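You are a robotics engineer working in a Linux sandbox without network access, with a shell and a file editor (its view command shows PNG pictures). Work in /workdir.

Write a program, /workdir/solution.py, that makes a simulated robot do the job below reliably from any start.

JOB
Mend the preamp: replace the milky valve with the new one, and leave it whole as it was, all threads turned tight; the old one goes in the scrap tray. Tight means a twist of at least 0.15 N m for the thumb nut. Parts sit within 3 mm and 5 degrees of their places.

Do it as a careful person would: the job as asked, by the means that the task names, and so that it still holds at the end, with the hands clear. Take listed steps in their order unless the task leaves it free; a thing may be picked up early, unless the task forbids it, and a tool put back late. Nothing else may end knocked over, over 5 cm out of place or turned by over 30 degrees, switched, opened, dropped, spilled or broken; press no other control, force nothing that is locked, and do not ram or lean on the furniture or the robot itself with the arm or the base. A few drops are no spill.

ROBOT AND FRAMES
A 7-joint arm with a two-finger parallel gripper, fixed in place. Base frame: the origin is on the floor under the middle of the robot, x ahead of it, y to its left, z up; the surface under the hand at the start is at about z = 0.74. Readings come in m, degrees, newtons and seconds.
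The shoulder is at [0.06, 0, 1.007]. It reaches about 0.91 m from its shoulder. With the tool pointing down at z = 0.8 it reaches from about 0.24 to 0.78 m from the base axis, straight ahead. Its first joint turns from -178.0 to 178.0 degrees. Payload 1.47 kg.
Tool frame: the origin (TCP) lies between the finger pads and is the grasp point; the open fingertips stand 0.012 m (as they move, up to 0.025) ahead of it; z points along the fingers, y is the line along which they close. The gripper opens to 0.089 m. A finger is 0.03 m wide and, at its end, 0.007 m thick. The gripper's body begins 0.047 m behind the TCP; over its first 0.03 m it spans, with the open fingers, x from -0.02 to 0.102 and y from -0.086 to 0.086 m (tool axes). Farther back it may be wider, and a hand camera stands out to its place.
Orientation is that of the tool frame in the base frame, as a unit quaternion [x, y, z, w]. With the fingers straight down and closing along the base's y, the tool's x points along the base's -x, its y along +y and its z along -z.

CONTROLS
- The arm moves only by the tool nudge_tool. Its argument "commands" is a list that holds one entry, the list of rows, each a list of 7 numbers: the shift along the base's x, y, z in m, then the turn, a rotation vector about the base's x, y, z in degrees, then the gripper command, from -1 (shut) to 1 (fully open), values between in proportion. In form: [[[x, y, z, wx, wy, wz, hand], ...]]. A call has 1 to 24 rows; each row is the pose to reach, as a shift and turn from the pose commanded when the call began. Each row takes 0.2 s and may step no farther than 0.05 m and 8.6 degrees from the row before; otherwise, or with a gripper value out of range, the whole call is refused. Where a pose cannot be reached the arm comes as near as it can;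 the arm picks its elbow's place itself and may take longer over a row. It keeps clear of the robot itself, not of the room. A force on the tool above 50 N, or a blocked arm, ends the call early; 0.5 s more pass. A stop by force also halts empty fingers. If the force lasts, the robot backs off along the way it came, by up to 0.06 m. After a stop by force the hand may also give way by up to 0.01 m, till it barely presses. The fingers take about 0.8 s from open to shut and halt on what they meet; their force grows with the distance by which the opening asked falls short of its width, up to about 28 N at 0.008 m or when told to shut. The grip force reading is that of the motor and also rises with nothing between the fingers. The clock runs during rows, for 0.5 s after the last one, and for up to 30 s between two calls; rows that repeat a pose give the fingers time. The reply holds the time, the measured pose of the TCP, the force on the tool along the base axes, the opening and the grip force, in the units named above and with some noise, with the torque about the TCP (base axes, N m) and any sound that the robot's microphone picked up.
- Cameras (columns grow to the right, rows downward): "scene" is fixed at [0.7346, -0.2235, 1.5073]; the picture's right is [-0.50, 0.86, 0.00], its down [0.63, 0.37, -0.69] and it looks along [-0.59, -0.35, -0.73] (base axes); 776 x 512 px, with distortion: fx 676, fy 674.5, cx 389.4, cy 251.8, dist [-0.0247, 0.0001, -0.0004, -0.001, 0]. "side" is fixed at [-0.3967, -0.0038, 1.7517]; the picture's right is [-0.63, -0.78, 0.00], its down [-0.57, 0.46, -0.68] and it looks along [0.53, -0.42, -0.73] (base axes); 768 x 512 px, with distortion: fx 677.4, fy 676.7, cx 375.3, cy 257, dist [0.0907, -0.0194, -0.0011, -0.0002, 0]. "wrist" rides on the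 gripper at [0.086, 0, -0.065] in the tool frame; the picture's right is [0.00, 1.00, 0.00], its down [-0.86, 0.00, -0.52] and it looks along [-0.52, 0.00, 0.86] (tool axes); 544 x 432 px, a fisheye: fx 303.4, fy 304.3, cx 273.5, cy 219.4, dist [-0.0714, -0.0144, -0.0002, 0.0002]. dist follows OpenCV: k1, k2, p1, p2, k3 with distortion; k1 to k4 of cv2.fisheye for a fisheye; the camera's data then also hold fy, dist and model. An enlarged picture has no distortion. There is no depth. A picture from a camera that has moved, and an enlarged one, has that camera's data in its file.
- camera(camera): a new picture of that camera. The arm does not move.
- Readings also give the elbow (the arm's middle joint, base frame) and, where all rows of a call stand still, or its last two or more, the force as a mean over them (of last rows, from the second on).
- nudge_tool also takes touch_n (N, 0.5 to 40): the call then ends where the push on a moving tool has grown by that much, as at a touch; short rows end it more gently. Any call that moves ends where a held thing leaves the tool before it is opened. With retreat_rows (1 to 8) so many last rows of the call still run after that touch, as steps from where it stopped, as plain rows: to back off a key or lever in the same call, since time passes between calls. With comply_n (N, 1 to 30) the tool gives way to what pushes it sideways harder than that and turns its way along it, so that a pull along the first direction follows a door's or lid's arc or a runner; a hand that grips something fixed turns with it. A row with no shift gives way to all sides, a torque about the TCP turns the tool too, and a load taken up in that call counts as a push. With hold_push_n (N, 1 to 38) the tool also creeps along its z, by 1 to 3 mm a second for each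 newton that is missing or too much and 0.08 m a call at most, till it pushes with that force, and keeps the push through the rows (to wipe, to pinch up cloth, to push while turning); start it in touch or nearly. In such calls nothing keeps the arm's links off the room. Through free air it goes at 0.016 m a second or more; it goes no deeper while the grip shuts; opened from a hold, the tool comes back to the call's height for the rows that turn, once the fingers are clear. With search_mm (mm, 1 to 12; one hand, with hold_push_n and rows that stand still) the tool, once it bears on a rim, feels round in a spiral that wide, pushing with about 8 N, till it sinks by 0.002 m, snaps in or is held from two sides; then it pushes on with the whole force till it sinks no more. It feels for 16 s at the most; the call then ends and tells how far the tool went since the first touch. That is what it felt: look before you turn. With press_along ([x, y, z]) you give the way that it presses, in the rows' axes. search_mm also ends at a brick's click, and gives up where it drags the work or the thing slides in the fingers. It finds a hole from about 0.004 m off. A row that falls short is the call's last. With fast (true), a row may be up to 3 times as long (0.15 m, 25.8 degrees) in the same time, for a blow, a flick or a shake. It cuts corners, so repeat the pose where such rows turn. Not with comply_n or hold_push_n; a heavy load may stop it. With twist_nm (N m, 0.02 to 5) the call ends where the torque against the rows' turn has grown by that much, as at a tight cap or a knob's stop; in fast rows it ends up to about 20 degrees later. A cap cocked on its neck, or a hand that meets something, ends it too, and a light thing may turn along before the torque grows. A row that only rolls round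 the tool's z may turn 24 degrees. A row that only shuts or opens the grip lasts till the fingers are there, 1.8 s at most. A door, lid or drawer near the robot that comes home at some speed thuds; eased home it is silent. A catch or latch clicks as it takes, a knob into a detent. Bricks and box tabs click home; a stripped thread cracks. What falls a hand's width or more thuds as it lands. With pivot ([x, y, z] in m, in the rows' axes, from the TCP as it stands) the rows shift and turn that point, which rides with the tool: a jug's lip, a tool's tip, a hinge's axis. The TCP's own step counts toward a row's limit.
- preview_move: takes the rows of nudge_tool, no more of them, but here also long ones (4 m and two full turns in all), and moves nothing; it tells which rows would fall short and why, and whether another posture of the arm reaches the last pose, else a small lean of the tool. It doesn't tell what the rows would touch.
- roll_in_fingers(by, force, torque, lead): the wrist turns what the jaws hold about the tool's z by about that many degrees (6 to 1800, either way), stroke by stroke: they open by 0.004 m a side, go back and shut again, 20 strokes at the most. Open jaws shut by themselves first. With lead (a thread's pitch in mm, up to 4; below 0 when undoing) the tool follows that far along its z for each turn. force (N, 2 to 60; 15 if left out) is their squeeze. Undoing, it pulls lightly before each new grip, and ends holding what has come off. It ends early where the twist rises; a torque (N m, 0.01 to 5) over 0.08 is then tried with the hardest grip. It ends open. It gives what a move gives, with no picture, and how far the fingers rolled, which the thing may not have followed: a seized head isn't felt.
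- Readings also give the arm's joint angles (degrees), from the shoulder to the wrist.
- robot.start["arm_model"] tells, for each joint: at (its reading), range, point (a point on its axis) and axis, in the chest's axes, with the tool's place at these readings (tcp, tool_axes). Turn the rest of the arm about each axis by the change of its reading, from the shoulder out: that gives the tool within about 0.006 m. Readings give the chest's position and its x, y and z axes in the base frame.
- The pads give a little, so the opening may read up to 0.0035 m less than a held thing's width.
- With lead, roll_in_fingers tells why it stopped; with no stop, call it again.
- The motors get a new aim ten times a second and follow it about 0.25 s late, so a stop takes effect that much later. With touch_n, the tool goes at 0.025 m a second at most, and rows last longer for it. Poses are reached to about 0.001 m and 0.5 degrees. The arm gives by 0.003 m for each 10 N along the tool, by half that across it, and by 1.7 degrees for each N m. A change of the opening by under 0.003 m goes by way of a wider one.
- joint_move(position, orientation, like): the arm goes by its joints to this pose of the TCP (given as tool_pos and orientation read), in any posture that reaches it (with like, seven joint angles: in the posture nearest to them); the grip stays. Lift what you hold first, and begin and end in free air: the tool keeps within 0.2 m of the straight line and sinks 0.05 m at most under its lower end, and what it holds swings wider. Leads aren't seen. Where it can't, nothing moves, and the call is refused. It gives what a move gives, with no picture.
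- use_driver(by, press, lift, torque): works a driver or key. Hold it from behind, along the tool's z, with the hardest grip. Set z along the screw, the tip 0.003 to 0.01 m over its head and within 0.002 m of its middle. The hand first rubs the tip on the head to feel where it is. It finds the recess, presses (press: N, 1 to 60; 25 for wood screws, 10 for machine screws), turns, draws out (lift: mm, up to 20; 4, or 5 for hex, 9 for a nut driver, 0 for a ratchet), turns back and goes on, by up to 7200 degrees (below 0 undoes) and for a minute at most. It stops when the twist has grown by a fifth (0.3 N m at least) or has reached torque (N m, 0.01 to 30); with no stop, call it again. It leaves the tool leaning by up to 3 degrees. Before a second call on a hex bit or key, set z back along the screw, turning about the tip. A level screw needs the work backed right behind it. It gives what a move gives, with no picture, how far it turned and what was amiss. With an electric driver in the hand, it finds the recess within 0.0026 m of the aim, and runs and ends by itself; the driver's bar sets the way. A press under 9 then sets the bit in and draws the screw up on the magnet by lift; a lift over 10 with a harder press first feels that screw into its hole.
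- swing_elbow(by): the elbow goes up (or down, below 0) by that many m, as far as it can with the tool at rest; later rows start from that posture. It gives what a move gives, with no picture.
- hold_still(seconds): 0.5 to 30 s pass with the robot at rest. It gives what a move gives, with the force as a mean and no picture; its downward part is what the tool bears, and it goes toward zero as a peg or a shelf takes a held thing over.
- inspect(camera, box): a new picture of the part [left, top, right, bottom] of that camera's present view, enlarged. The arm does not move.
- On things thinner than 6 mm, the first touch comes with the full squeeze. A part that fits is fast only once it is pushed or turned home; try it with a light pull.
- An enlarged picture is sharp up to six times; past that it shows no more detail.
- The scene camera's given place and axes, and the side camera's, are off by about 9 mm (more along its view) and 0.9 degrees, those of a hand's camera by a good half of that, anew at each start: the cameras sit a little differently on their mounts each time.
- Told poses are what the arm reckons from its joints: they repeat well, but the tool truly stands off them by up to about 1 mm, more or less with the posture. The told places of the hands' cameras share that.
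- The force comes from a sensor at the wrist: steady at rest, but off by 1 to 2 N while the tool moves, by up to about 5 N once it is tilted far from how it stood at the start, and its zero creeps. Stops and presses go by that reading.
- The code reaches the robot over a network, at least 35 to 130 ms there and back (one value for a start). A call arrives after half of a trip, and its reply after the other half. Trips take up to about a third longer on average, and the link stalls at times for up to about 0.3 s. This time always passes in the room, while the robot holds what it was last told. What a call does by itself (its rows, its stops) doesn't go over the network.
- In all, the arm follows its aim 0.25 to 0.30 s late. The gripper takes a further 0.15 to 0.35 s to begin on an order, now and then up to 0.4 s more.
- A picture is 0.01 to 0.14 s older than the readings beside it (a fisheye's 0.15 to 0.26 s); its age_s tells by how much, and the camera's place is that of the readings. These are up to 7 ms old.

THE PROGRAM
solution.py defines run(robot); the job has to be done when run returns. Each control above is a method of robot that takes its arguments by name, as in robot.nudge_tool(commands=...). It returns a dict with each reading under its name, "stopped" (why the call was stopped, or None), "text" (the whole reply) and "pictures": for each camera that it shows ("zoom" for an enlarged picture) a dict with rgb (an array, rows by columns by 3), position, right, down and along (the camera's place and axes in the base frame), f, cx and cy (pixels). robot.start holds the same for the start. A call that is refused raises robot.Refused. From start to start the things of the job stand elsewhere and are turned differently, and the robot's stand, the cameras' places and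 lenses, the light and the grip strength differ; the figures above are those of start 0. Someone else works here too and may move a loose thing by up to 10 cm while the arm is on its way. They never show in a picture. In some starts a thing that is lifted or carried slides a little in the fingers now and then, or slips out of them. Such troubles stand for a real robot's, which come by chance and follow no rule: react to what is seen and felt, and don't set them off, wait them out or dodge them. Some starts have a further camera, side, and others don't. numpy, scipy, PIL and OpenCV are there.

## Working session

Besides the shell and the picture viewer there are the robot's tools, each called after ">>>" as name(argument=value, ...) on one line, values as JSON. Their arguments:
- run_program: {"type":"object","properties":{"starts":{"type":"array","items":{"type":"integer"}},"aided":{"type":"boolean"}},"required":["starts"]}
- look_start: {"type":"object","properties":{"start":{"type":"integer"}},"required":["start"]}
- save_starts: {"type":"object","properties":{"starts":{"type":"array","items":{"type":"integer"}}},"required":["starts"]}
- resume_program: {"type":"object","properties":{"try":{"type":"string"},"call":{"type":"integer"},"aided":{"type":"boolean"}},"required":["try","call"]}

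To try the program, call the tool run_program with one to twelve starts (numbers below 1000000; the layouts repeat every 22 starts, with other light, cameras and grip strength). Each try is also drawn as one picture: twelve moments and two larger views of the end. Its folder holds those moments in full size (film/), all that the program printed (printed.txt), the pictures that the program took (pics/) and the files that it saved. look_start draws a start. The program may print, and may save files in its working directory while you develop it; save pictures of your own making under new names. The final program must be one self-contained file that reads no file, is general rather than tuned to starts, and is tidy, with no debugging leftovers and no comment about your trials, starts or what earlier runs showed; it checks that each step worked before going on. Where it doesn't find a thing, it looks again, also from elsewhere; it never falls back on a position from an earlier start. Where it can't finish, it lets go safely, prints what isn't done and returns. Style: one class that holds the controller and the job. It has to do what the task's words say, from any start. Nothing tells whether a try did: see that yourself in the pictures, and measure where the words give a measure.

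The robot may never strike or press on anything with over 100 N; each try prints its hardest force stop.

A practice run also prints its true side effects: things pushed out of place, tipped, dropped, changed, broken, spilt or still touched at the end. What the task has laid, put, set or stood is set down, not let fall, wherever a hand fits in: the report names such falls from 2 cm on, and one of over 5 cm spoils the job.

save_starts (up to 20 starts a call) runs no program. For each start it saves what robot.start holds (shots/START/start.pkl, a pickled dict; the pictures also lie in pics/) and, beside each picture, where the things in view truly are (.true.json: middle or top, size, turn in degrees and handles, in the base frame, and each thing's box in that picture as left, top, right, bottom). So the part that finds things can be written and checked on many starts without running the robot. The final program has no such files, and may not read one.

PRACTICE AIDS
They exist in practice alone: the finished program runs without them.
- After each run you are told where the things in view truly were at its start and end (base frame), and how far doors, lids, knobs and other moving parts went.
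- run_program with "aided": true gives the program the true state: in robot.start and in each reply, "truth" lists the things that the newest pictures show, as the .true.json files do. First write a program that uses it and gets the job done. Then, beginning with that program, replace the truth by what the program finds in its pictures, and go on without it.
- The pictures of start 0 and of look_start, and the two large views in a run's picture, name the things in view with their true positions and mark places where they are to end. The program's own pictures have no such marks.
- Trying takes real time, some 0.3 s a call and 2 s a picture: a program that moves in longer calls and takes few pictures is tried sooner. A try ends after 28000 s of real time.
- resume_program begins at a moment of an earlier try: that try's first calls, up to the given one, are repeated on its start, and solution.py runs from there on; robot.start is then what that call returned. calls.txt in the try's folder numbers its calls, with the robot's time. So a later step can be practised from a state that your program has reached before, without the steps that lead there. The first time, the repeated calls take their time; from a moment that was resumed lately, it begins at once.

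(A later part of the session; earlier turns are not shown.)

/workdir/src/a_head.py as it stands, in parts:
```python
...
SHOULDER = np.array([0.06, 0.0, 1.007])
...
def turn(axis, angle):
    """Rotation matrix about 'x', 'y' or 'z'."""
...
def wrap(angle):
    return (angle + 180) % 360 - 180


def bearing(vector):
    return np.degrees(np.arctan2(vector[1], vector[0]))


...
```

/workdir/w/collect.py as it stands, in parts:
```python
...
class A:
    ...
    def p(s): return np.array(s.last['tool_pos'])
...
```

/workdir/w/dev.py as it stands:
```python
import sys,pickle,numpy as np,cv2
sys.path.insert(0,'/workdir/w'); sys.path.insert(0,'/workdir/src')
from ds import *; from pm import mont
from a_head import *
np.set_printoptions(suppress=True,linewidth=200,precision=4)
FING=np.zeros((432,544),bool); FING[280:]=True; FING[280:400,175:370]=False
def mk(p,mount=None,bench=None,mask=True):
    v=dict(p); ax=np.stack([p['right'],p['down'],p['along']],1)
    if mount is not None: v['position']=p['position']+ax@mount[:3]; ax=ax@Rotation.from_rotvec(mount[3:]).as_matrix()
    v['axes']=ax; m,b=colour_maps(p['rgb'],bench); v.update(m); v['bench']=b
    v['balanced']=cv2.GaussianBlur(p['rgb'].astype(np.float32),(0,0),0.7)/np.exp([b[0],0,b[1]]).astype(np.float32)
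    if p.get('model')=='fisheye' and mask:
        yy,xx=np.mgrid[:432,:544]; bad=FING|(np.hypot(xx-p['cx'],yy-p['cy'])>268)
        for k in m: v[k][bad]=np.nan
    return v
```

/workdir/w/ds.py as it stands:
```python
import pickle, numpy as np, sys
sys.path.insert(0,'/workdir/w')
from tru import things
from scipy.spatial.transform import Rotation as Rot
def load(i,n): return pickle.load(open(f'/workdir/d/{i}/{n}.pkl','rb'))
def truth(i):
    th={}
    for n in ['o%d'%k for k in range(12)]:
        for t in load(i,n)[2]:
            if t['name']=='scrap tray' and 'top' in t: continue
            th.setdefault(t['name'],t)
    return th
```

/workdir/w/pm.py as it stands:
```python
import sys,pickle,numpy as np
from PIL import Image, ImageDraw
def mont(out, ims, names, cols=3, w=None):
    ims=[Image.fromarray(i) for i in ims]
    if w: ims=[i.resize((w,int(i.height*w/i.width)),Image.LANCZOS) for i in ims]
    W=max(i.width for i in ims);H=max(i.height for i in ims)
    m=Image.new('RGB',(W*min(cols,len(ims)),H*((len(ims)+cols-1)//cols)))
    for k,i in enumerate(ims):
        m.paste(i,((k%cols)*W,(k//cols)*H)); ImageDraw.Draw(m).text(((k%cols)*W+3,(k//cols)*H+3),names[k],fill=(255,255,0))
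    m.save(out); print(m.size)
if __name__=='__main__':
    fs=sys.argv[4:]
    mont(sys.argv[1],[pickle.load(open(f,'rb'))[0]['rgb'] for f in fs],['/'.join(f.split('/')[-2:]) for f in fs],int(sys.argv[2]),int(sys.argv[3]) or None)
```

View /workdir/start0/pics/000_scene.png

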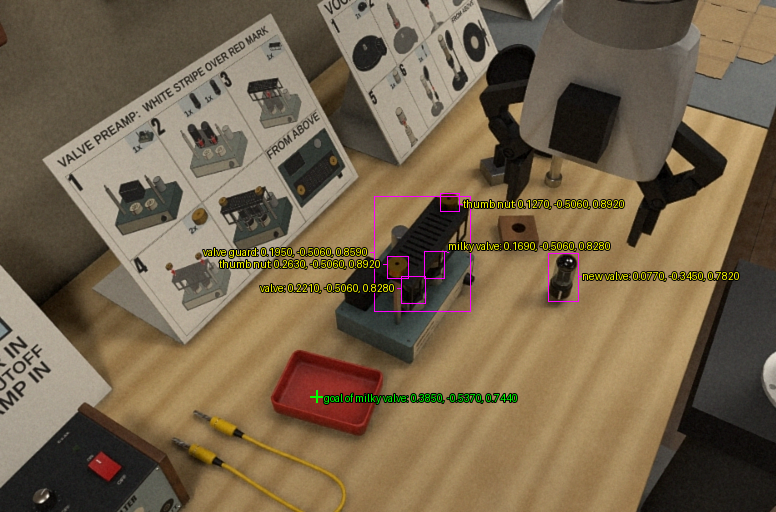

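```bash
cd /workdir && ls runs/006_start0 runs/007_start0 | tr '\n' ' '; ls d/2 | tr '\n' ' '; ls d/14 | tr '\n' ' '; cat w/collect.py; python w/pm.py w/m.png 4 480 runs/007_start0/{s0,s0w,s1,v0,v1,v2,v3,a0,a1,a2}.pkl runs/006_start0/{m0,m0z}.pkl
```

```text
runs/006_start0: calls.txt film film.png g0.pkl g0.png g1.pkl g1.png g2.pkl g2.png g2s.pkl g2s.png g3.pkl g3.png g4.pkl g4.png m0.pkl m0.png m0s.pkl m0s.png m0z.pkl m0z.png nut-1.pkl nut-1.png nut1.pkl nut1.png pics printed.txt solution.py  runs/007_start0: a0.pkl a0.png a0s.pkl a0s.png a1.pkl a1.png a1s.pkl a1s.png a1z.pkl a1z.png a2.pkl a2.png calls.txt film film.png pics printed.txt s0.pkl s0.png s0w.pkl s0w.png s1.pkl s1.png solution.py v0.pkl v0.png v1.pkl v1.png v2.pkl v2.png v3.pkl v3.png v3s.pkl v3s.png c0.pkl c0z.pkl c1.pkl c1z.pkl c2.pkl c2z.pkl c3.pkl c3z.pkl c4.pkl c4z.pkl c5.pkl c5z.pkl c6.pkl c6z.pkl c7.pkl c7z.pkl calls.txt film film.png h0.pkl h0b.pkl h0z.pkl h1.pkl h1b.pkl h1z.pkl h2.pkl h2b.pkl h2z.pkl o0.pkl o1.pkl o10.pkl o11.pkl o2.pkl o3.pkl o4.pkl o5.pkl o6.pkl o7.pkl o8.pkl o9.pkl pics printed.txt solution.py v0.pkl v0z.pkl v1.pkl v1z.pkl v2.pkl v2z.pkl w0.pkl w0z.pkl c0.pkl c0z.pkl c1.pkl c1z.pkl c2.pkl c2z.pkl c3.pkl c3z.pkl c4.pkl c4z.pkl c5.pkl c5z.pkl c6.pkl c6z.pkl c7.pkl c7z.pkl calls.txt film film.png h0.pkl h0b.pkl h0z.pkl o0.pkl o1.pkl o10.pkl o11.pkl o2.pkl o3.pkl o4.pkl o5.pkl o6.pkl o7.pkl o8.pkl o9.pkl pics printed.txt solution.py v0.pkl v0z.pkl v1.pkl v1z.pkl v2.pkl v2z.pkl w0.pkl w0z.pkl import numpy as np, cv2, pickle
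from scipy.spatial.transform import Rotation as Rot

def rz(d): return Rot.from_euler('z', d, degrees=True).as_matrix()
def ry(d): return Rot.from_euler('y', d, degrees=True).as_matrix()
def rx(d): return Rot.from_euler('x', d, degrees=True).as_matrix()
DOWN = np.diag([-1., 1., -1.])
def down(yaw, pitch=0): return rz(yaw) @ ry(pitch) @ DOWN
CAM = np.array([0.086, 0, -0.065]); CAMDIR = np.array([-0.5175, 0, 0.8557])
def wrap(a): return (a + 180) % 360 - 180
def grip(w): return float(np.clip(2 * w / 0.089 - 1, -1, 1))
SKIP = ('chest', 'elbow', 'joints allow')
class A:
    def __init__(s, robot, g=1.0):
        s.r = robot; s.last = robot.start if 'tool_pos' in robot.start else robot.hold_still(seconds=0.5); s.g = g; s.n = 0
        s.take(robot.start); s.sync()
    def sync(s): s.cp, s.cR = s.p, s.R
    def take(s, o, show=''):
        if 'tool_pos' in o: s.last = o
        if 'truth' in o: s.truth = o['truth']
        if show:
            R = s.R; h = np.degrees(np.arctan2(-R[1, 0], -R[0, 0]))
            print(show, f'h={h:.1f} z=({R[0,2]:.3f},{R[1,2]:.3f})', ' | '.join(l for l in o['text'].split('\n') if not l.startswith(SKIP + ('orient',))), '| STOP ' + str(o['stopped']) if o['stopped'] else '')
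        return o
    def tr(s, *names):
        s.take(s.r.camera(camera='wrist'))
        for t in s.truth:
            if any(n == t['name'] for n in names): print('    TRUE', t['name'], t.get('centre'), t.get('yaw'), t.get('tilt'), t.get('foot_top_z'))
    @property
    def p(s): return np.array(s.last['tool_pos'])
    @property
    def R(s): return Rot.from_quat(s.last['orientation']).as_matrix()
    def go(s, p=None, R=None, g=None, step=0.045, astep=8.0, hold=0, show='', **kw):
        p = s.cp if p is None else np.array(p, float); R = s.cR if R is None else R
        if g is not None: s.g = g
        while True:
            d = p - s.cp; w = Rot.from_matrix(R @ s.cR.T).as_rotvec(degrees=True)
            n = max(1, int(np.ceil(max(np.linalg.norm(d)/step, np.linalg.norm(w)/astep))))
            rows = [[*(d*k/n), *(w*k/n), s.g] for k in range(1, n+1)]
            rows += [rows[-1]]*hold
            rows = rows[:24]
            o = s.take(s.r.nudge_tool(commands=[[list(map(float, r)) for r in rows]], **kw), show)
            s.cp = s.cp + rows[-1][:3]; s.cR = Rot.from_rotvec(rows[-1][3:6], degrees=True).as_matrix() @ s.cR
            if o['stopped'] or 'out of reach' in o['text'] or 'hold_push_n' in kw: s.sync(); return o
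            if n <= 24: return o
    def up(s, dz, **kw): return s.go(s.cp + [0, 0, dz], **kw)
    def jm(s, p, h, pitch=0, show=''):
        az = np.degrees(np.arctan2(p[1], p[0] - 0.06))
        R = down(h, pitch)
        o = s.take(s.r.joint_move(position=list(map(float, p)), orientation=list(map(float, Rot.from_matrix(R).as_quat())), like=[float(az), 0, 0, 100, 0, 90, float(wrap(180 + az - h))]), show)
        s.cp, s.cR = np.array(p, float), R
    def roll(s, **kw):
        o = s.take(s.r.roll_in_fingers(**kw), 'roll ' + str(kw)); s.sync(); return o
    def snap(s, name, cam='wrist', box=None):
        o = s.r.camera(camera=cam) if box is None else s.r.inspect(camera=cam, box=[int(b) for b in box])
        pic = o['pictures'][cam if box is None else 'zoom']
        cv2.imwrite(name + '.png', pic['rgb'][:, :, ::-1])
        pickle.dump((pic, {k: v for k, v in o.items() if k != 'pictures'}), open(name + '.pkl', 'wb'))
        return pic
    def zoom(s, name, cam, X, half):
        pic = s.r.camera(camera=cam)['pictures'][cam]
        d = np.array(X) - pic['position']; x, y, z = d @ pic['right'], d @ pic['down'], d @ pic['along']
        k = np.arctan2(np.hypot(x, y), z) / np.hypot(x, y) if cam == 'wrist' else 1 / z
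        u, v = pic['cx'] + pic['f'] * x * k, pic['cy'] + pic['f'] * y * k
        return s.snap(name, cam, [max(0, u - half), max(0, v - half), u + half, v + half])
    def spin(s, deg, dz=0, show='', per=23.5, **kw):
        n = int(np.ceil(abs(deg) / per))
        rows = [[0, 0, dz * k / n, 0, 0, deg * k / n, s.g] for k in range(1, n + 1)]
        o = s.take(s.r.nudge_tool(commands=[[list(map(float, r)) for r in rows]], **kw), show)
        s.cp = s.cp + [0, 0, dz]; s.cR = rz(deg) @ s.cR
        if o['stopped'] or 'out of reach' in o['text']: s.sync()
        return o
    @property
    def j7(s): return s.last['joint angles'][6]
    @property
    def h(s): return np.degrees(np.arctan2(-s.cR[1, 0], -s.cR[0, 0]))
    def rows(s, rows, show='', **kw):
        """rows: list of (dz, deg, g)"""
        rr = [[0, 0, float(z), 0, 0, float(d), float(g)] for z, d, g in rows]
        o = s.take(s.r.nudge_tool(commands=[rr], **kw), show)
        s.cp = s.cp + [0, 0, rows[-1][0]]; s.cR = rz(rows[-1][1]) @ s.cR; s.g = rows[-1][2]
        if o['stopped'] or 'out of reach' in o['text']: s.sync()
        return o

SH = np.array([0.06, 0.0])
def azim(p): return np.degrees(np.arctan2(p[1], p[0] - 0.06))
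def polar(a, p, h, pitch=0, g=None, hold=1, show='', z_first=False):
    """travel on an arc with the wrist roll kept inside its range"""
    p = np.array(p, float); p0 = a.cp.copy(); R0 = a.cR
    if g is not None: a.g = g
    f0, f1 = azim(p0), azim(p); r0, r1 = np.linalg.norm(p0[:2] - SH), np.linalg.norm(p[:2] - SH)
    h0 = np.degrees(np.arctan2(R0[1, 1], R0[0, 1])) - 90
    j0, j1 = wrap(180 + f0 - h0), wrap(180 + f1 - h)
    dh = (f1 - f0) - (j1 - j0)
    T0 = Rot.from_matrix(down(h0).T @ R0).as_rotvec(); T1 = Rot.from_matrix(down(h).T @ down(h, pitch)).as_rotvec()
    n = int(np.ceil(max(1, (abs(np.radians(f1 - f0)) * max(r0, r1) + abs(r1 - r0) + abs(p[2] - p0[2])) / 0.045, (abs(dh) + np.degrees(np.linalg.norm(T1 - T0))) / 8.2)))
    poses = []
    for k in range(1, n + 1):
        t = k / n; f = np.radians(f0 + t * (f1 - f0)); r = r0 + t * (r1 - r0)
        poses.append((np.array([0.06 + r * np.cos(f), r * np.sin(f), p0[2] + t * (p[2] - p0[2])]), down(h0 + t * dh) @ Rot.from_rotvec(T0 + t * (T1 - T0)).as_matrix()))
    poses += [poses[-1]] * hold
    while poses:
        part, poses = poses[:20], poses[20:]
        rows = [[*(q - a.cp), *Rot.from_matrix(R @ a.cR.T).as_rotvec(degrees=True), a.g] for q, R in part]
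        o = a.take(a.r.nudge_tool(commands=[[list(map(float, r)) for r in rows]]), show)
        a.cp, a.cR = part[-1]
        if o['stopped'] or 'out of reach' in o['text']:
            print('PROBLEM', o['stopped'], [l for l in o['text'].split('\n') if 'reach' in l]); a.sync(); return o
    return o
def clip(p, lo=0.30, hi=0.56):
    p = np.array(p, float); d = p[:2] - SH; r = np.linalg.norm(d); p[:2] = SH + d / r * np.clip(r, lo, hi); return p
def safe_h(p, h, lim=160):
    j = np.clip(wrap(180 + azim(p) - h), -lim, lim); return 180 + azim(p) - j
def pix(pic, X):
    d = np.array(X) - pic['position']; x, y, z = d @ pic['right'], d @ pic['down'], d @ pic['along']
    t = np.arctan2(np.hypot(x, y), z); k = t * (1 - 0.0714 * t * t - 0.0144 * t ** 4) / np.hypot(x, y)
    return pic['cx'] + pic['f'] * x * k, pic['cy'] + pic['f'] * y * k
import time
class B(A):
    seen = None; holding = None
    def take(s, o, show=''):
        A.take(s, o, show)
        if s.seen is None: s.seen = {}
        for t in o.get('truth', []):
            n = t['name']; c = np.array(t.get('centre', t.get('top')))
            if n in ('thumb nut', 'yellow synth plug', 'green synth plug', 'purple synth plug'): continue
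            k = n + ('T' if 'top' in t else '')
            if k in s.seen and n != s.holding and np.linalg.norm(c - s.seen[k][0]) > 0.0025:
                pass
            s.seen[k] = (c, t)
        return o
    def shot(s, name, X=None, half=None, base=None):
        if X is None: o = s.r.camera(camera='wrist'); pic = o['pictures']['wrist']
        else:
            u, v = pix(base, X); u = np.clip(u, half, 544 - half); v = np.clip(v, half, 432 - half)
            o = s.r.inspect(camera='wrist', box=[int(u - half), int(v - half), int(u + half), int(v + half)]); pic = o['pictures']['zoom']
        s.take(o)
        pickle.dump((pic, {k: v for k, v in s.last.items() if k != 'pictures'}, o.get('truth')), open(name + '.pkl', 'wb'))
        return pic

def run(robot):
    a = B(robot); t0 = time.time()
    G, t = a.seen['valve guard']; G = G * [1, 1, 0]; yaw = t['yaw']
    L = lambda x, y, z: G + rz(yaw) @ [x, y, z]
    a.go([*a.cp[:2], 1.16])
    views = [(-0.35, -0.05, 0), (-0.12, -0.02, 0), (0.10, -0.05, 0), (0.05, -0.33, 55), (-0.2, -0.33, 55), (-0.1, 0.05, 270), (0.18, 0.05, 270),
             (0.42, -0.05, 180), (0.2, -0.02, 180), (-0.02, -0.05, 180), (0.05, -0.33, 125), (0.3, -0.33, 125)]
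    for i, (x, y, h) in enumerate(views):
        p = clip(L(x, y, 1.10) + rz(yaw + h) @ [0.086, 0, 0]); h = safe_h(p, yaw + h)
        if i == 0: a.jm([*p[:2], 1.14], h)
        polar(a, p, h); a.shot(f'o{i}')
    print('real', time.time() - t0, a.last['clock'])
    G, t = a.seen['valve guard']; G = G * [1, 1, 0]; yaw = t['yaw']
    for i, (x, z, h) in enumerate([(0, 1.02, 135), (0, 1.0, 180), (0.068, 0.95, 180), (0.068, 0.95, 270), (0.068, 0.95, 0), (0, 1.0, 0), (-0.068, 0.95, 0), (-0.068, 0.95, 50)]):
        p = clip(L(x, 0, z), hi=0.67); polar(a, p, safe_h(p, yaw + h), hold=2); b = a.shot(f'c{i}')
        a.shot(f'c{i}z', L(x, 0, 0.9), 60 if x else 130, b)
    print('real', time.time() - t0, a.last['clock'])
    a.go([*a.cp[:2], 1.0]); p = clip(a.cp, hi=0.56); p[2] = 1.08; a.go(p)
    V, t = a.seen['new valve']; V = V * [1, 1, 0]
    rad = np.linalg.norm(V[:2] - SH)
    for i, j in enumerate([-100, 0, 100]):
        p = clip(V + [0, 0, 1.04], hi=0.63, lo=0.3); polar(a, p, 180 + azim(p) - j, hold=2); b = a.shot(f'v{i}'); a.shot(f'v{i}z', V + [0, 0, 0.78], 45, b)
    V, t = a.seen['new valve']; V = V * [1, 1, 0]
    loc = rz(-yaw) @ (V - G)
    if t['tilt'] > 20 or rad > 0.69 or loc[1] > 0.05: return
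    h = safe_h(V, yaw + 80)
    if loc[0] > 0.2: h = yaw + 15
    elif loc[1] < -0.1: h = safe_h(V, yaw + 45)
    polar(a, clip(V + [0, 0, 1.03], hi=0.66), h, g=grip(0.05))
    a.go(V + [0, 0, 0.88], down(h), hold=2); b = a.shot('w0'); a.shot('w0z', V + [0, 0, 0.78], 70, b)
    for k in range(3):
        V, t = a.seen['new valve']; V = V * [1, 1, 0]
        if t['tilt'] > 5: break
        a.go(V + [0, 0, 0.88]); a.go(V + [0, 0, 0.809], touch_n=5); a.holding = 'new valve'
        a.go(g=-1); b = a.shot(f'h{k}')
        def rel(tag):
            if tag not in ('grip','lost','let go'): return
            c, t = a.seen['new valve']; print('   ', tag, a.last['clock'], 'in tool', np.round(a.R.T @ (c - a.p), 4), t['yaw'], t['tilt'], 'open', a.last['opening'], a.last['stopped'], a.last.get('heard'))
        rel('grip')
        for q in ([0, 0, 0.83], [0, 0, 0.93], [-0.1, 0, 0.93], [0, 0, 0.93], [0, 0, 0.83]):
            q = np.array(q); q[:2] = -q[0] * (SH - V[:2]) / rad
            a.go(V + q); rel('carry')
            if a.last['opening'] < 0.02: break
        if a.last['opening'] < 0.02:
            a.shot('lost'); print(a.last['text']); robot.hold_still(seconds=2); a.shot('lost2'); rel('lost'); break
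        b = a.shot(f'h{k}b'); a.shot(f'h{k}z', a.p - [0, 0, 0.03], 80, b)
        a.go(V + [0, 0, 0.80], step=0.005, touch_n=2); rel('set'); a.go(g=grip(0.05)); rel('let go'); a.holding = None; a.go(V + [0, 0, 0.88])
    print('real', time.time() - t0, a.last['clock'])
(1920, 1440)
```

View /workdir/w/m.png

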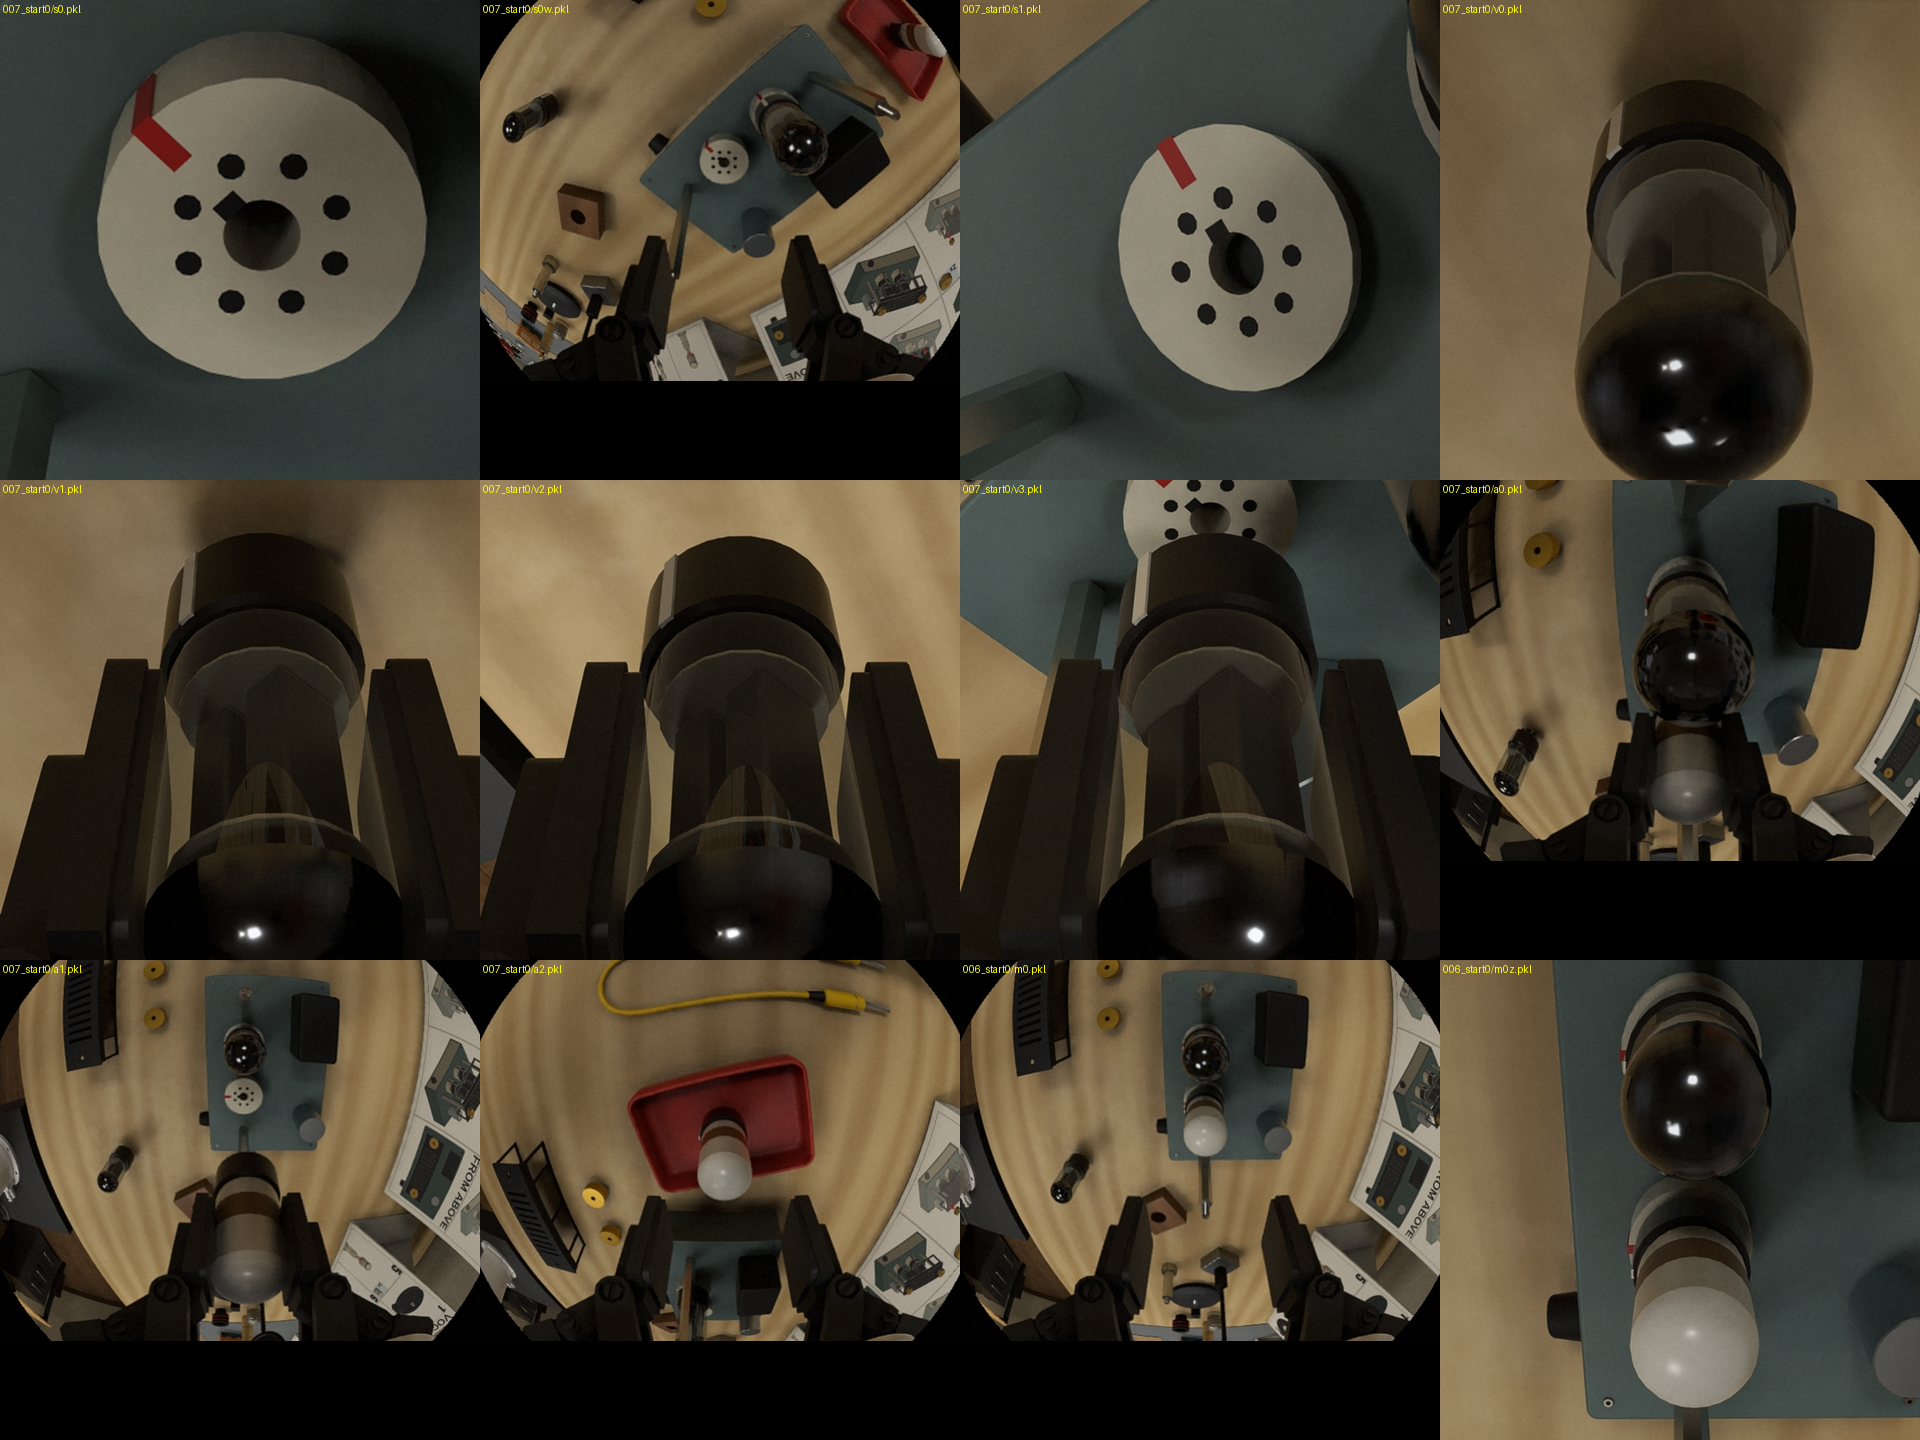

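```bash
cd /workdir && cat > w/lay.py <<'E'
from dev import *
for i in range(22):
    T=truth(i); g=T['valve guard']; G=np.array([*g['centre'][:2],0]); yaw=g['yaw']; L=lambda p:(turn('z',-yaw)@(np.array(p)-G))[:2]
    sh=L(SHOULDER)
    o=f"{i:2d} sh({sh[0]:+.2f},{sh[1]:+.2f}) az{bearing(G-SHOULDER):5.0f} "
    for n in ['new valve','scrap tray','valve holder','pop shield']:
        t=T.get(n)
        if t: p=L(t['centre']); o+=f"| {n[:7]} ({p[0]:+.3f},{p[1]:+.3f}) y{wrap(t['yaw']-yaw):5.0f} "+(f"t{t['tilt']} r{np.hypot(*(np.array(t['centre'])-SHOULDER)[:2]):.2f}" if n=='new valve' else '')
    print(o)
E
python w/lay.py; python w/pm.py w/m.png 4 480 d/1/{o1,o4,o8,v0,v1,v2,v0z,v1z}.pkl d/10/{o1,o6,v0,v1}.pkl d/6/{v0,v1,v2,v1z}.pkl
```

```text
 0 sh(+0.13,-0.51) az  -75 | new val (+0.118,-0.161) y  -72 t0 r0.35| scrap t (-0.190,+0.031) y   13 | valve h (+0.202,-0.061) y   31 | pop shi (+0.325,+0.029) y   50 
 1 sh(+0.15,-0.56) az  -30 | new val (+0.124,-0.069) y  -67 t92 r0.50| scrap t (-0.189,+0.023) y  -27 | valve h (+0.055,-0.136) y   23 | pop shi (+0.325,+0.029) y   50 
 2 sh(+0.15,-0.56) az  -30 | new val (+0.066,-0.191) y  -93 t0 r0.38| scrap t (-0.191,-0.041) y   10 | valve h (+0.194,-0.025) y  -10 | pop shi (+0.325,+0.029) y   50 
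 3 sh(+0.15,-0.56) az  -30 | new val (+0.088,-0.097) y -101 t0 r0.47| scrap t (-0.191,+0.034) y   -2 | valve h (+0.178,+0.098) y  -26 | pop shi (+0.325,+0.029) y   50 
 4 sh(+0.14,-0.50) az   16 | new val (-0.158,-0.131) y  138 t0 r0.47| scrap t (-0.183,+0.119) y   -7 | valve h (+0.198,+0.098) y   18 | pop shi (+0.325,+0.029) y   50 
 5 sh(+0.18,-0.56) az  -72 | new val (+0.096,-0.173) y  119 t0 r0.39| scrap t (-0.188,+0.010) y  -12 | valve h (+0.218,-0.018) y  -19 | pop shi (+0.325,+0.029) y   50 
 6 sh(+0.15,-0.61) az  -31 | new val (+0.235,-0.195) y   31 t92 r0.43| scrap t (-0.175,+0.019) y   -2 | valve h (+0.178,-0.115) y   35 | pop shi (+0.325,+0.028) y   50 
 7 sh(+0.20,-0.61) az  -27 | new val (+0.177,-0.013) y  100 t0 r0.60| scrap t (-0.174,-0.044) y   -9 | valve h (+0.127,-0.117) y   -1 | pop shi (+0.325,+0.029) y   50 
 8 sh(+0.09,-0.50) az   11 | new val (+0.224,-0.049) y   79 t0 r0.47| scrap t (-0.195,+0.059) y   16 | valve h (+0.062,-0.138) y    0 | pop shi (+0.325,+0.029) y   50 
 9 sh(-0.06,-0.61) az   39 | new val (+0.158,-0.001) y  121 t0 r0.65| scrap t (-0.206,+0.059) y  -14 | valve h (+0.106,-0.088) y   -4 | pop shi (+0.325,+0.028) y   50 
10 sh(+0.15,-0.56) az  -30 | new val (+0.035,+0.180) y   39 t0 r0.75| scrap t (-0.211,+0.042) y    2 | valve h (+0.182,-0.009) y   17 | pop shi (+0.325,+0.029) y   50 
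11 sh(+0.05,-0.61) az  -40 | new val (+0.243,+0.008) y   68 t0 r0.65| scrap t (-0.174,-0.064) y    5 | valve h (+0.144,-0.118) y  -11 | pop shi (+0.325,+0.029) y   50 
12 sh(+0.18,-0.51) az  -70 | new val (+0.020,-0.165) y -161 t0 r0.38| scrap t (-0.190,+0.043) y    5 | valve h (+0.216,-0.041) y  -30 | pop shi (+0.325,+0.029) y   50 
13 sh(+0.13,-0.56) az  -76 | new val (+0.126,-0.161) y   88 t0 r0.40| scrap t (-0.201,-0.042) y -180 | valve h (+0.174,+0.020) y    5 | pop shi (+0.325,+0.029) y   50 
14 sh(+0.00,-0.61) az  -45 | new val (+0.202,+0.035) y  100 t0 r0.68| scrap t (-0.165,+0.038) y    1 | valve h (+0.199,-0.047) y   36 | pop shi (+0.325,+0.028) y   50 
15 sh(+0.09,-0.50) az   11 | new val (+0.225,-0.062) y -166 t0 r0.45| scrap t (-0.196,+0.003) y    9 | valve h (+0.187,+0.050) y   17 | pop shi (+0.325,+0.029) y   50 
16 sh(+0.09,-0.50) az   11 | new val (+0.247,-0.072) y  -46 t0 r0.45| scrap t (-0.198,-0.011) y   27 | valve h (+0.166,+0.111) y   12 | pop shi (+0.325,+0.029) y   50 
17 sh(-0.30,-0.56) az  -73 | new val (+0.170,-0.117) y -107 t0 r0.65| scrap t (-0.167,+0.035) y   11 | valve h (+0.185,+0.103) y    8 | pop shi (+0.325,+0.029) y   50 
18 sh(+0.00,-0.61) az  -45 | new val (+0.129,+0.084) y  104 t0 r0.71| scrap t (-0.199,-0.045) y    9 | valve h (+0.155,-0.021) y  -30 | pop shi (+0.325,+0.028) y   50 
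19 sh(+0.05,-0.56) az  -40 | new val (+0.160,+0.013) y -180 t0 r0.59| scrap t (-0.167,+0.025) y   -3 | valve h (+0.052,-0.098) y  -26 | pop shi (+0.326,+0.029) y   50 
20 sh(+0.13,-0.51) az  -75 | new val (+0.194,+0.016) y   40 t0 r0.53| scrap t (-0.186,-0.066) y  -22 | valve h (+0.159,+0.107) y  -28 | pop shi (+0.325,+0.029) y   50 
21 sh(+0.10,-0.56) az  -35 | new val (-0.002,-0.117) y   25 t0 r0.46| scrap t (-0.179,-0.013) y   13 | valve h (+0.162,+0.035) y  -27 | pop shi (+0.325,+0.029) y   50 
(1920, 1920)
```

View /workdir/w/m.png

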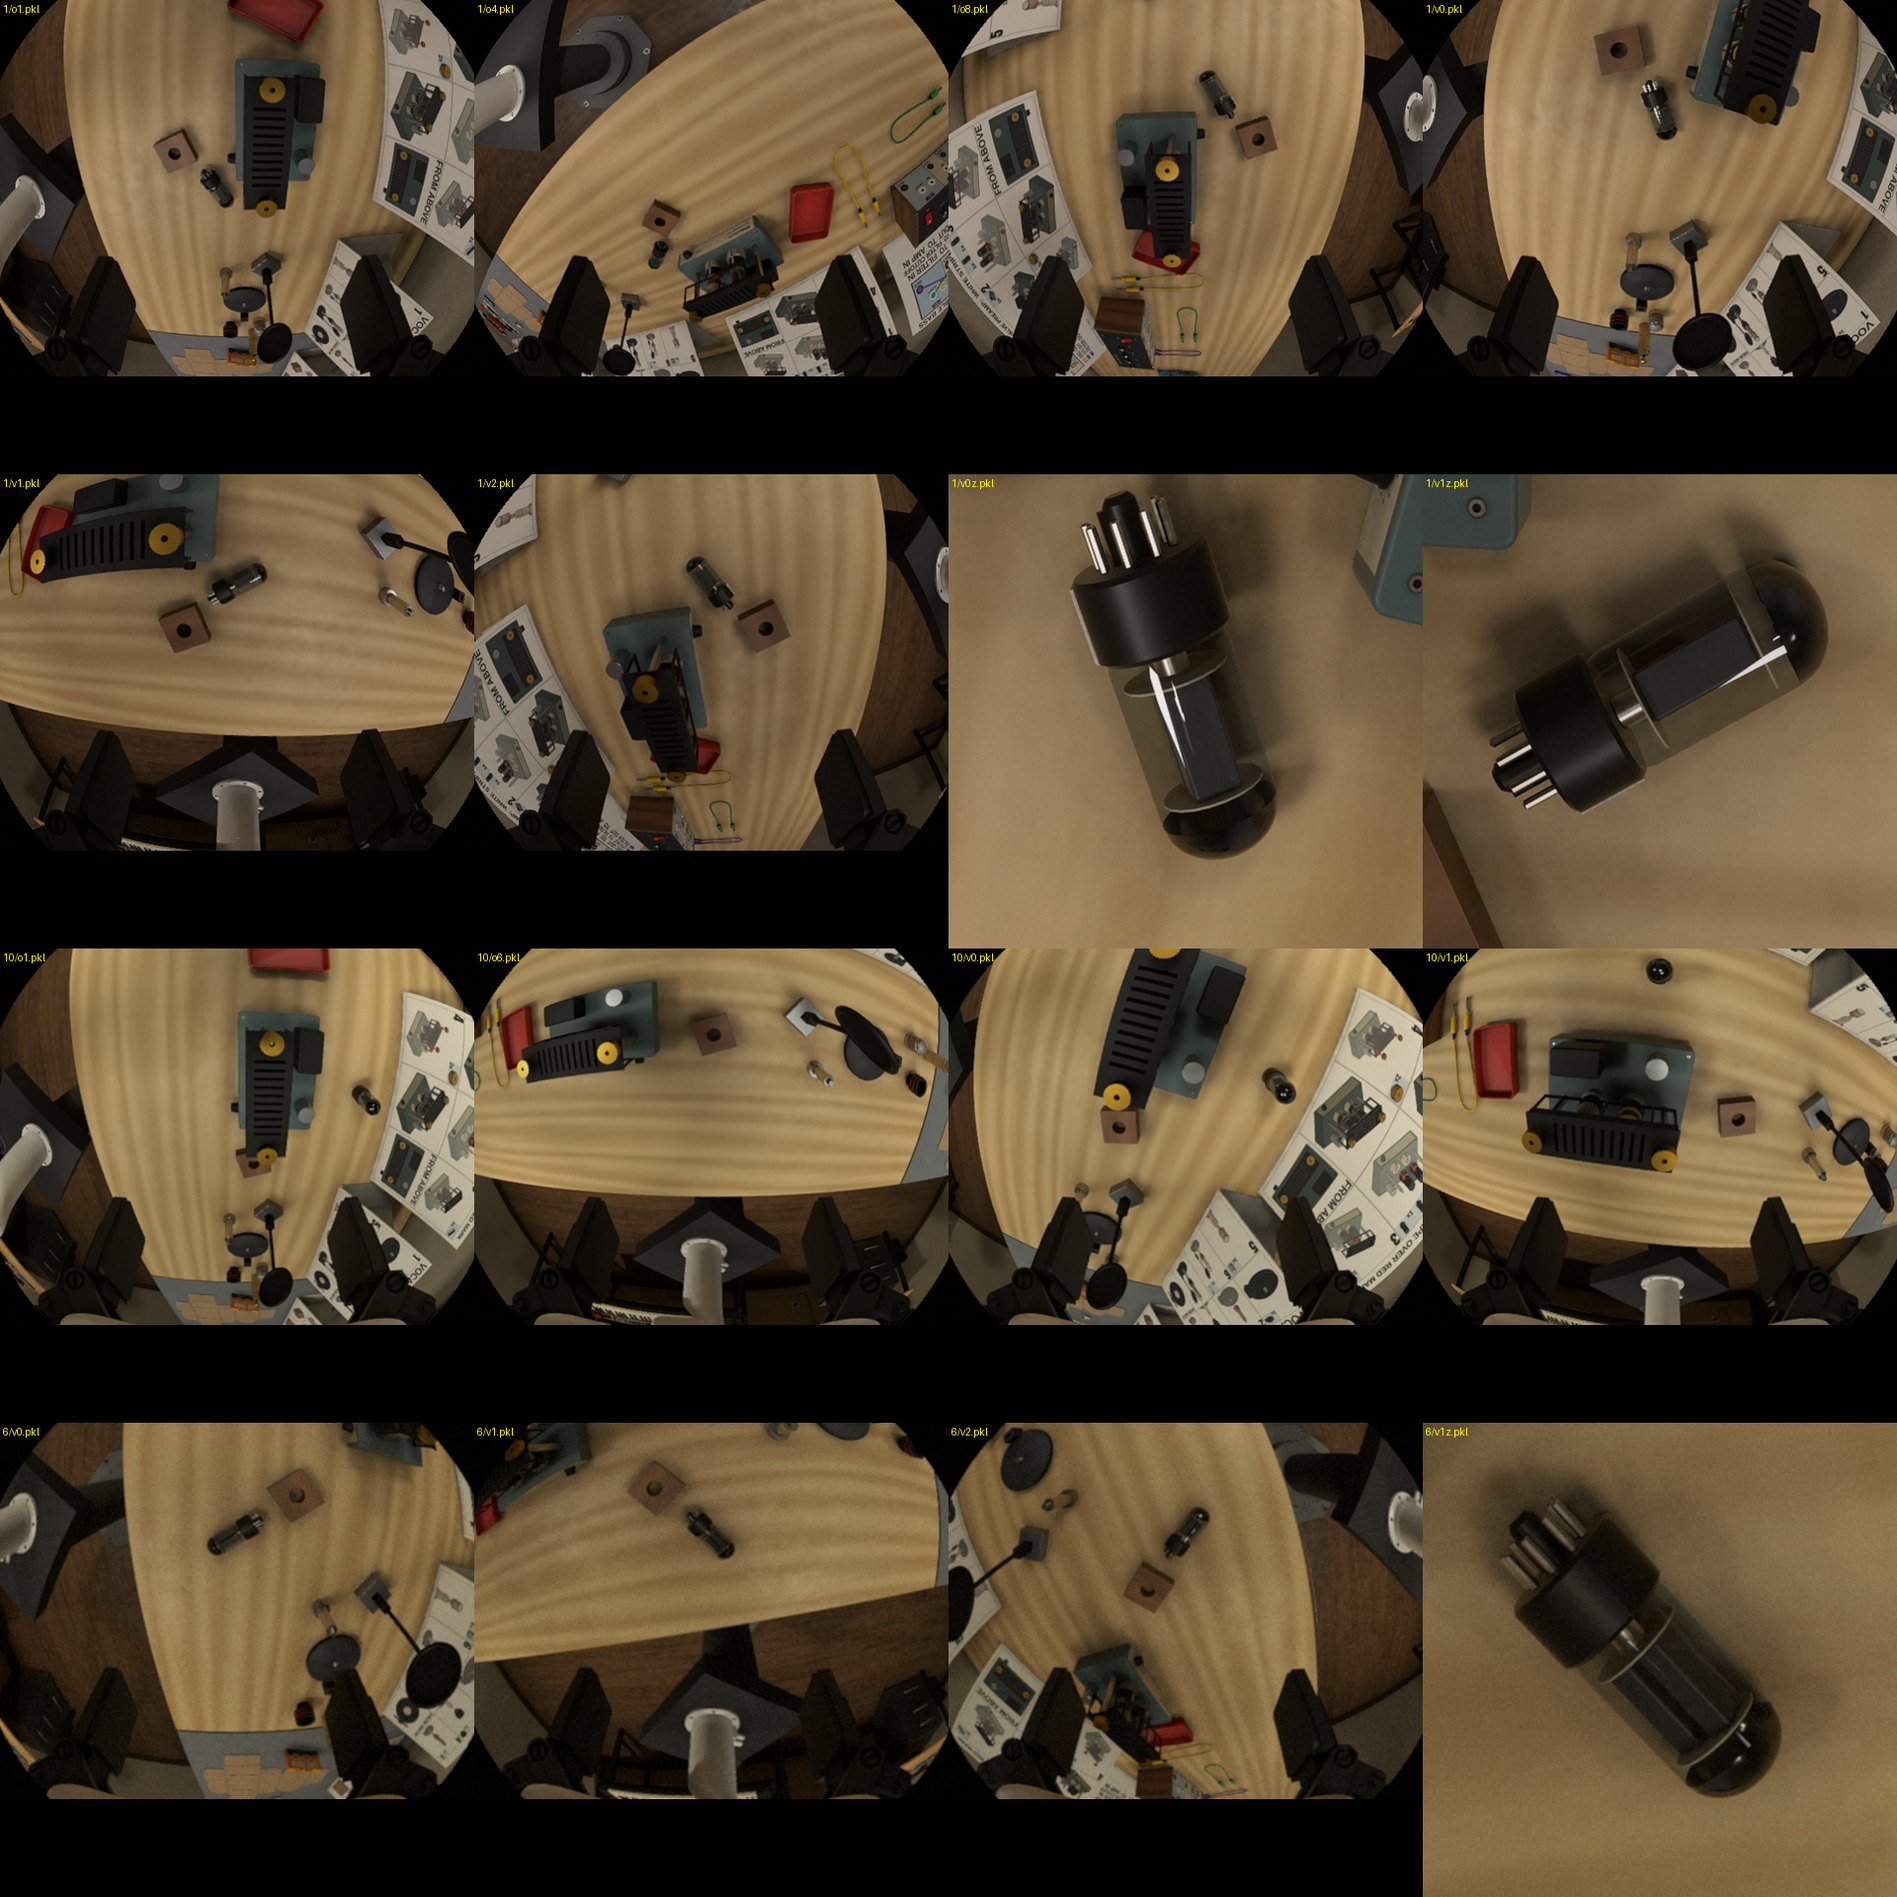

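```bash
cd /workdir && for r in 005 007; do echo "== $r"; awk '/^def run/,0' runs/${r}_start0/solution.py | head -70; done; grep -v '^ *TRUE' runs/005_start0/printed.txt | cut -c1-330 | sed -n '1,4p;30,44p'
```

```text
== 005
def run(robot):
    a = A(robot); t0 = time.time()
    G = np.array([0.195, -0.506, 0]); yaw = -180
    L = lambda x, y, z: G + rz(yaw) @ [x, y, z]
    for sx, park in ((-1, [0.25, -0.41]), (1, [0.31, -0.41])):
        P = L(0.068 * sx, 0, 1.0)
        az = np.degrees(np.arctan2(P[1], P[0] - 0.06))
        a.g = grip(0.036)
        a.jm(P, az + 180 - 160, show='jm')
        a.go(L(0.068 * sx, 0, 0.9115), show='down')
        for i in range(9):
            a.go(g=-1, show='shut')
            try:
                a.spin(320, 0.0007, show='undo')
            except robot.Refused as e:
                print('refused', e); a.spin(320, 0, show='undo')
            z = a.cp[2]
            o = a.up(0.002, hold=2, show='pull')
            if o['ft_force'][2] > -2.5: break
            a.go([*a.cp[:2], 0.9115 + 0.0007 * (i + 1)])
            a.go(g=grip(0.034))
            a.spin(-320, show='back')
        a.tr('thumb nut'); print('real', time.time() - t0)
        a.up(0.03, show='lift')
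        a.go([*park, a.cp[2]], down(180))
        a.go([*park, 0.78])
        a.go([*park, 0.76], touch_n=3, step=0.005, show='set')
        a.go(g=grip(0.04), show='open')
        a.up(0.05); a.tr('thumb nut'); a.snap(f'nut{sx}')
        a.go([*park, 1.0])
    a.g = grip(0.075)
    a.go(L(0, 0, 1.0), down(180))
    a.go(L(0, 0, 0.93)); a.snap('g0')
    a.go(L(0, 0, 0.888), show='at guard')
    a.go(g=-1, show='shut'); a.snap('g1')
    a.up(0.015, step=0.005, show='lift')
    a.up(0.07, step=0.02, show='lift'); a.snap('g2'); a.tr('valve guard', 'valve', 'milky valve'); a.zoom('g2s', 'scene', L(0, 0, 0.9), 100)
    a.go([0.29, -0.33, a.cp[2]])
    a.go([0.29, -0.33, 0.805])
    a.go([0.29, -0.33, 0.785], touch_n=3, step=0.005, show='set')
    a.go(g=grip(0.075), show='open')
    a.up(0.05); a.tr('valve guard'); a.snap('g3')
    a.up(0.12); a.snap('g4')
    a.go(L(0.026, 0, 0.96), g=grip(0.05)); a.snap('m0'); a.zoom('m0z', 'wrist', L(0, 0, 0.85), 80); a.zoom('m0s', 'scene', L(0, 0, 0.83), 80)
    print('real', time.time() - t0)
== 007
def run(robot):
    a = A(robot, grip(0.05)); t0 = time.time()
    G = np.array([0.195, -0.506, 0]); yaw = -180
    L = lambda x, y, z: G + rz(yaw) @ [x, y, z]
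    a.go(L(0.026, 0, 0.90), down(180))
    a.go(L(0.026, 0, 0.855), touch_n=4, show='at')
    a.go(g=-1, show='shut'); a.snap('a0'); a.zoom('a0s', 'scene', L(0, 0, 0.86), 80)
    for i in range(8):
        o = a.up(0.003, show='pull')
        if o['ft_force'][2] < -20: break
    a.tr('milky valve', 'valve')
    a.go(L(0.026, 0, 0.98), step=0.02, show='up'); a.snap('a1'); a.zoom('a1z', 'wrist', a.p - [0, 0, 0.03], 80); a.zoom('a1s', 'scene', a.p - [0, 0, 0.03], 40)
    a.go([0.385, -0.537, 0.98])
    a.go([0.385, -0.537, 0.825])
    a.go([0.385, -0.537, 0.80], touch_n=2, step=0.005, show='set')
    a.go(g=grip(0.05), show='open'); a.up(0.06); a.tr('milky valve'); a.snap('a2')
    a.go([0.385, -0.537, 0.97])
    a.go(L(0.026, 0, 0.97), down(-135)); a.go(L(0.026, 0, 0.92)); a.zoom('s0', 'wrist', L(0.026, 0, 0.80), 36); a.snap('s0w')
    a.go(L(0.026, 0, 0.97)); a.go(L(0.026, 0.085, 0.97), down(-90 - 30)); a.zoom('s1', 'wrist', L(0.026, 0, 0.80), 36)
    print('real', time.time() - t0)
    # new valve: stripe at 18 deg; camera 45 deg from it
    V = np.array([0.077, -0.345, 0])
    hp = 18 + 180 - 45
    a.jm(V + [0, 0, 1.0], hp, show='jm')
    a.go(V + [0, 0, 0.87]); a.zoom('v0', 'wrist', V + [0, 0, 0.78], 60)
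    a.go(V + [0, 0, 0.809], show='at')
    a.go(g=-1, show='shut'); a.zoom('v1', 'wrist', V + [0, 0, 0.78], 80)
    a.go(V + [0, 0, 0.98], show='up'); a.zoom('v2', 'wrist', a.p - [0, 0, 0.03], 80)
    a.go(L(0.026, 0, 0.98), down(90 + 180 - 45)); a.tr('new valve')
    a.go(L(0.026, 0, 0.885), show='over'); a.zoom('v3', 'wrist', a.p - [0, 0, 0.03], 80); a.zoom('v3s', 'scene', a.p - [0, 0, 0.05], 40)
    print('real', time.time() - t0)
    for i in range(16):
        o = a.up(-0.002, show='push')
        if o['ft_force'][2] > 22: break
    a.tr('new valve', 'valve')
    a.zoom('v4', 'wrist', a.p - [0, 0, 0.03], 80)
    a.go(g=grip(0.045), show='open'); a.up(0.08); a.tr('new valve', 'valve')
jm h=-48.3 z=(-0.005,0.004) clock: 1.3 | tool_pos: [0.2628, -0.5061, 1.0] | ft_force: [-0.1, -0.3, 0.0] | moment: [0.05, 0.0, 0.0] | opening: 0.0888 | grip_force: 0.0 | joint angles: [-52.2, 14.4, -18.2, 94.1, 4.5, 72.6, 157.1] 
down h=-48.3 z=(-0.001,-0.002) clock: 3.1 | tool_pos: [0.2629, -0.5058, 0.9114] | ft_force: [0.0, -0.3, 0.1] | moment: [0.05, -0.01, 0.0] | opening: 0.0364 | grip_force: 0.0 | joint angles: [-51.6, 18.0, -18.4, 104.4, 6.5, 58.6, 155.7] 
shut h=-48.3 z=(-0.001,-0.002) clock: 4.5 | tool_pos: [0.2628, -0.506, 0.9115] | ft_force: [-0.6, -0.4, 0.2] | mean force: [-0.27, -0.23, 0.1] | moment: [-0.01, 0.0, 0.01] | opening: 0.0248 | grip_force: 28.1 | joint angles: [-51.6, 18.0, -18.4, 104.4, 6.4, 58.6, 155.7] 
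undo h=-88.1 z=(-0.003,-0.000) clock: 7.9 | tool_pos: [0.263, -0.5062, 0.9122] | ft_force: [-0.3, 0.1, 0.5] | moment: [0.01, -0.01, 0.0] | opening: 0.0248 | grip_force: 27.6 | joint angles: [-85.4, 18.1, 19.4, 104.1, -7.0, 59.0, -155.3] 
```

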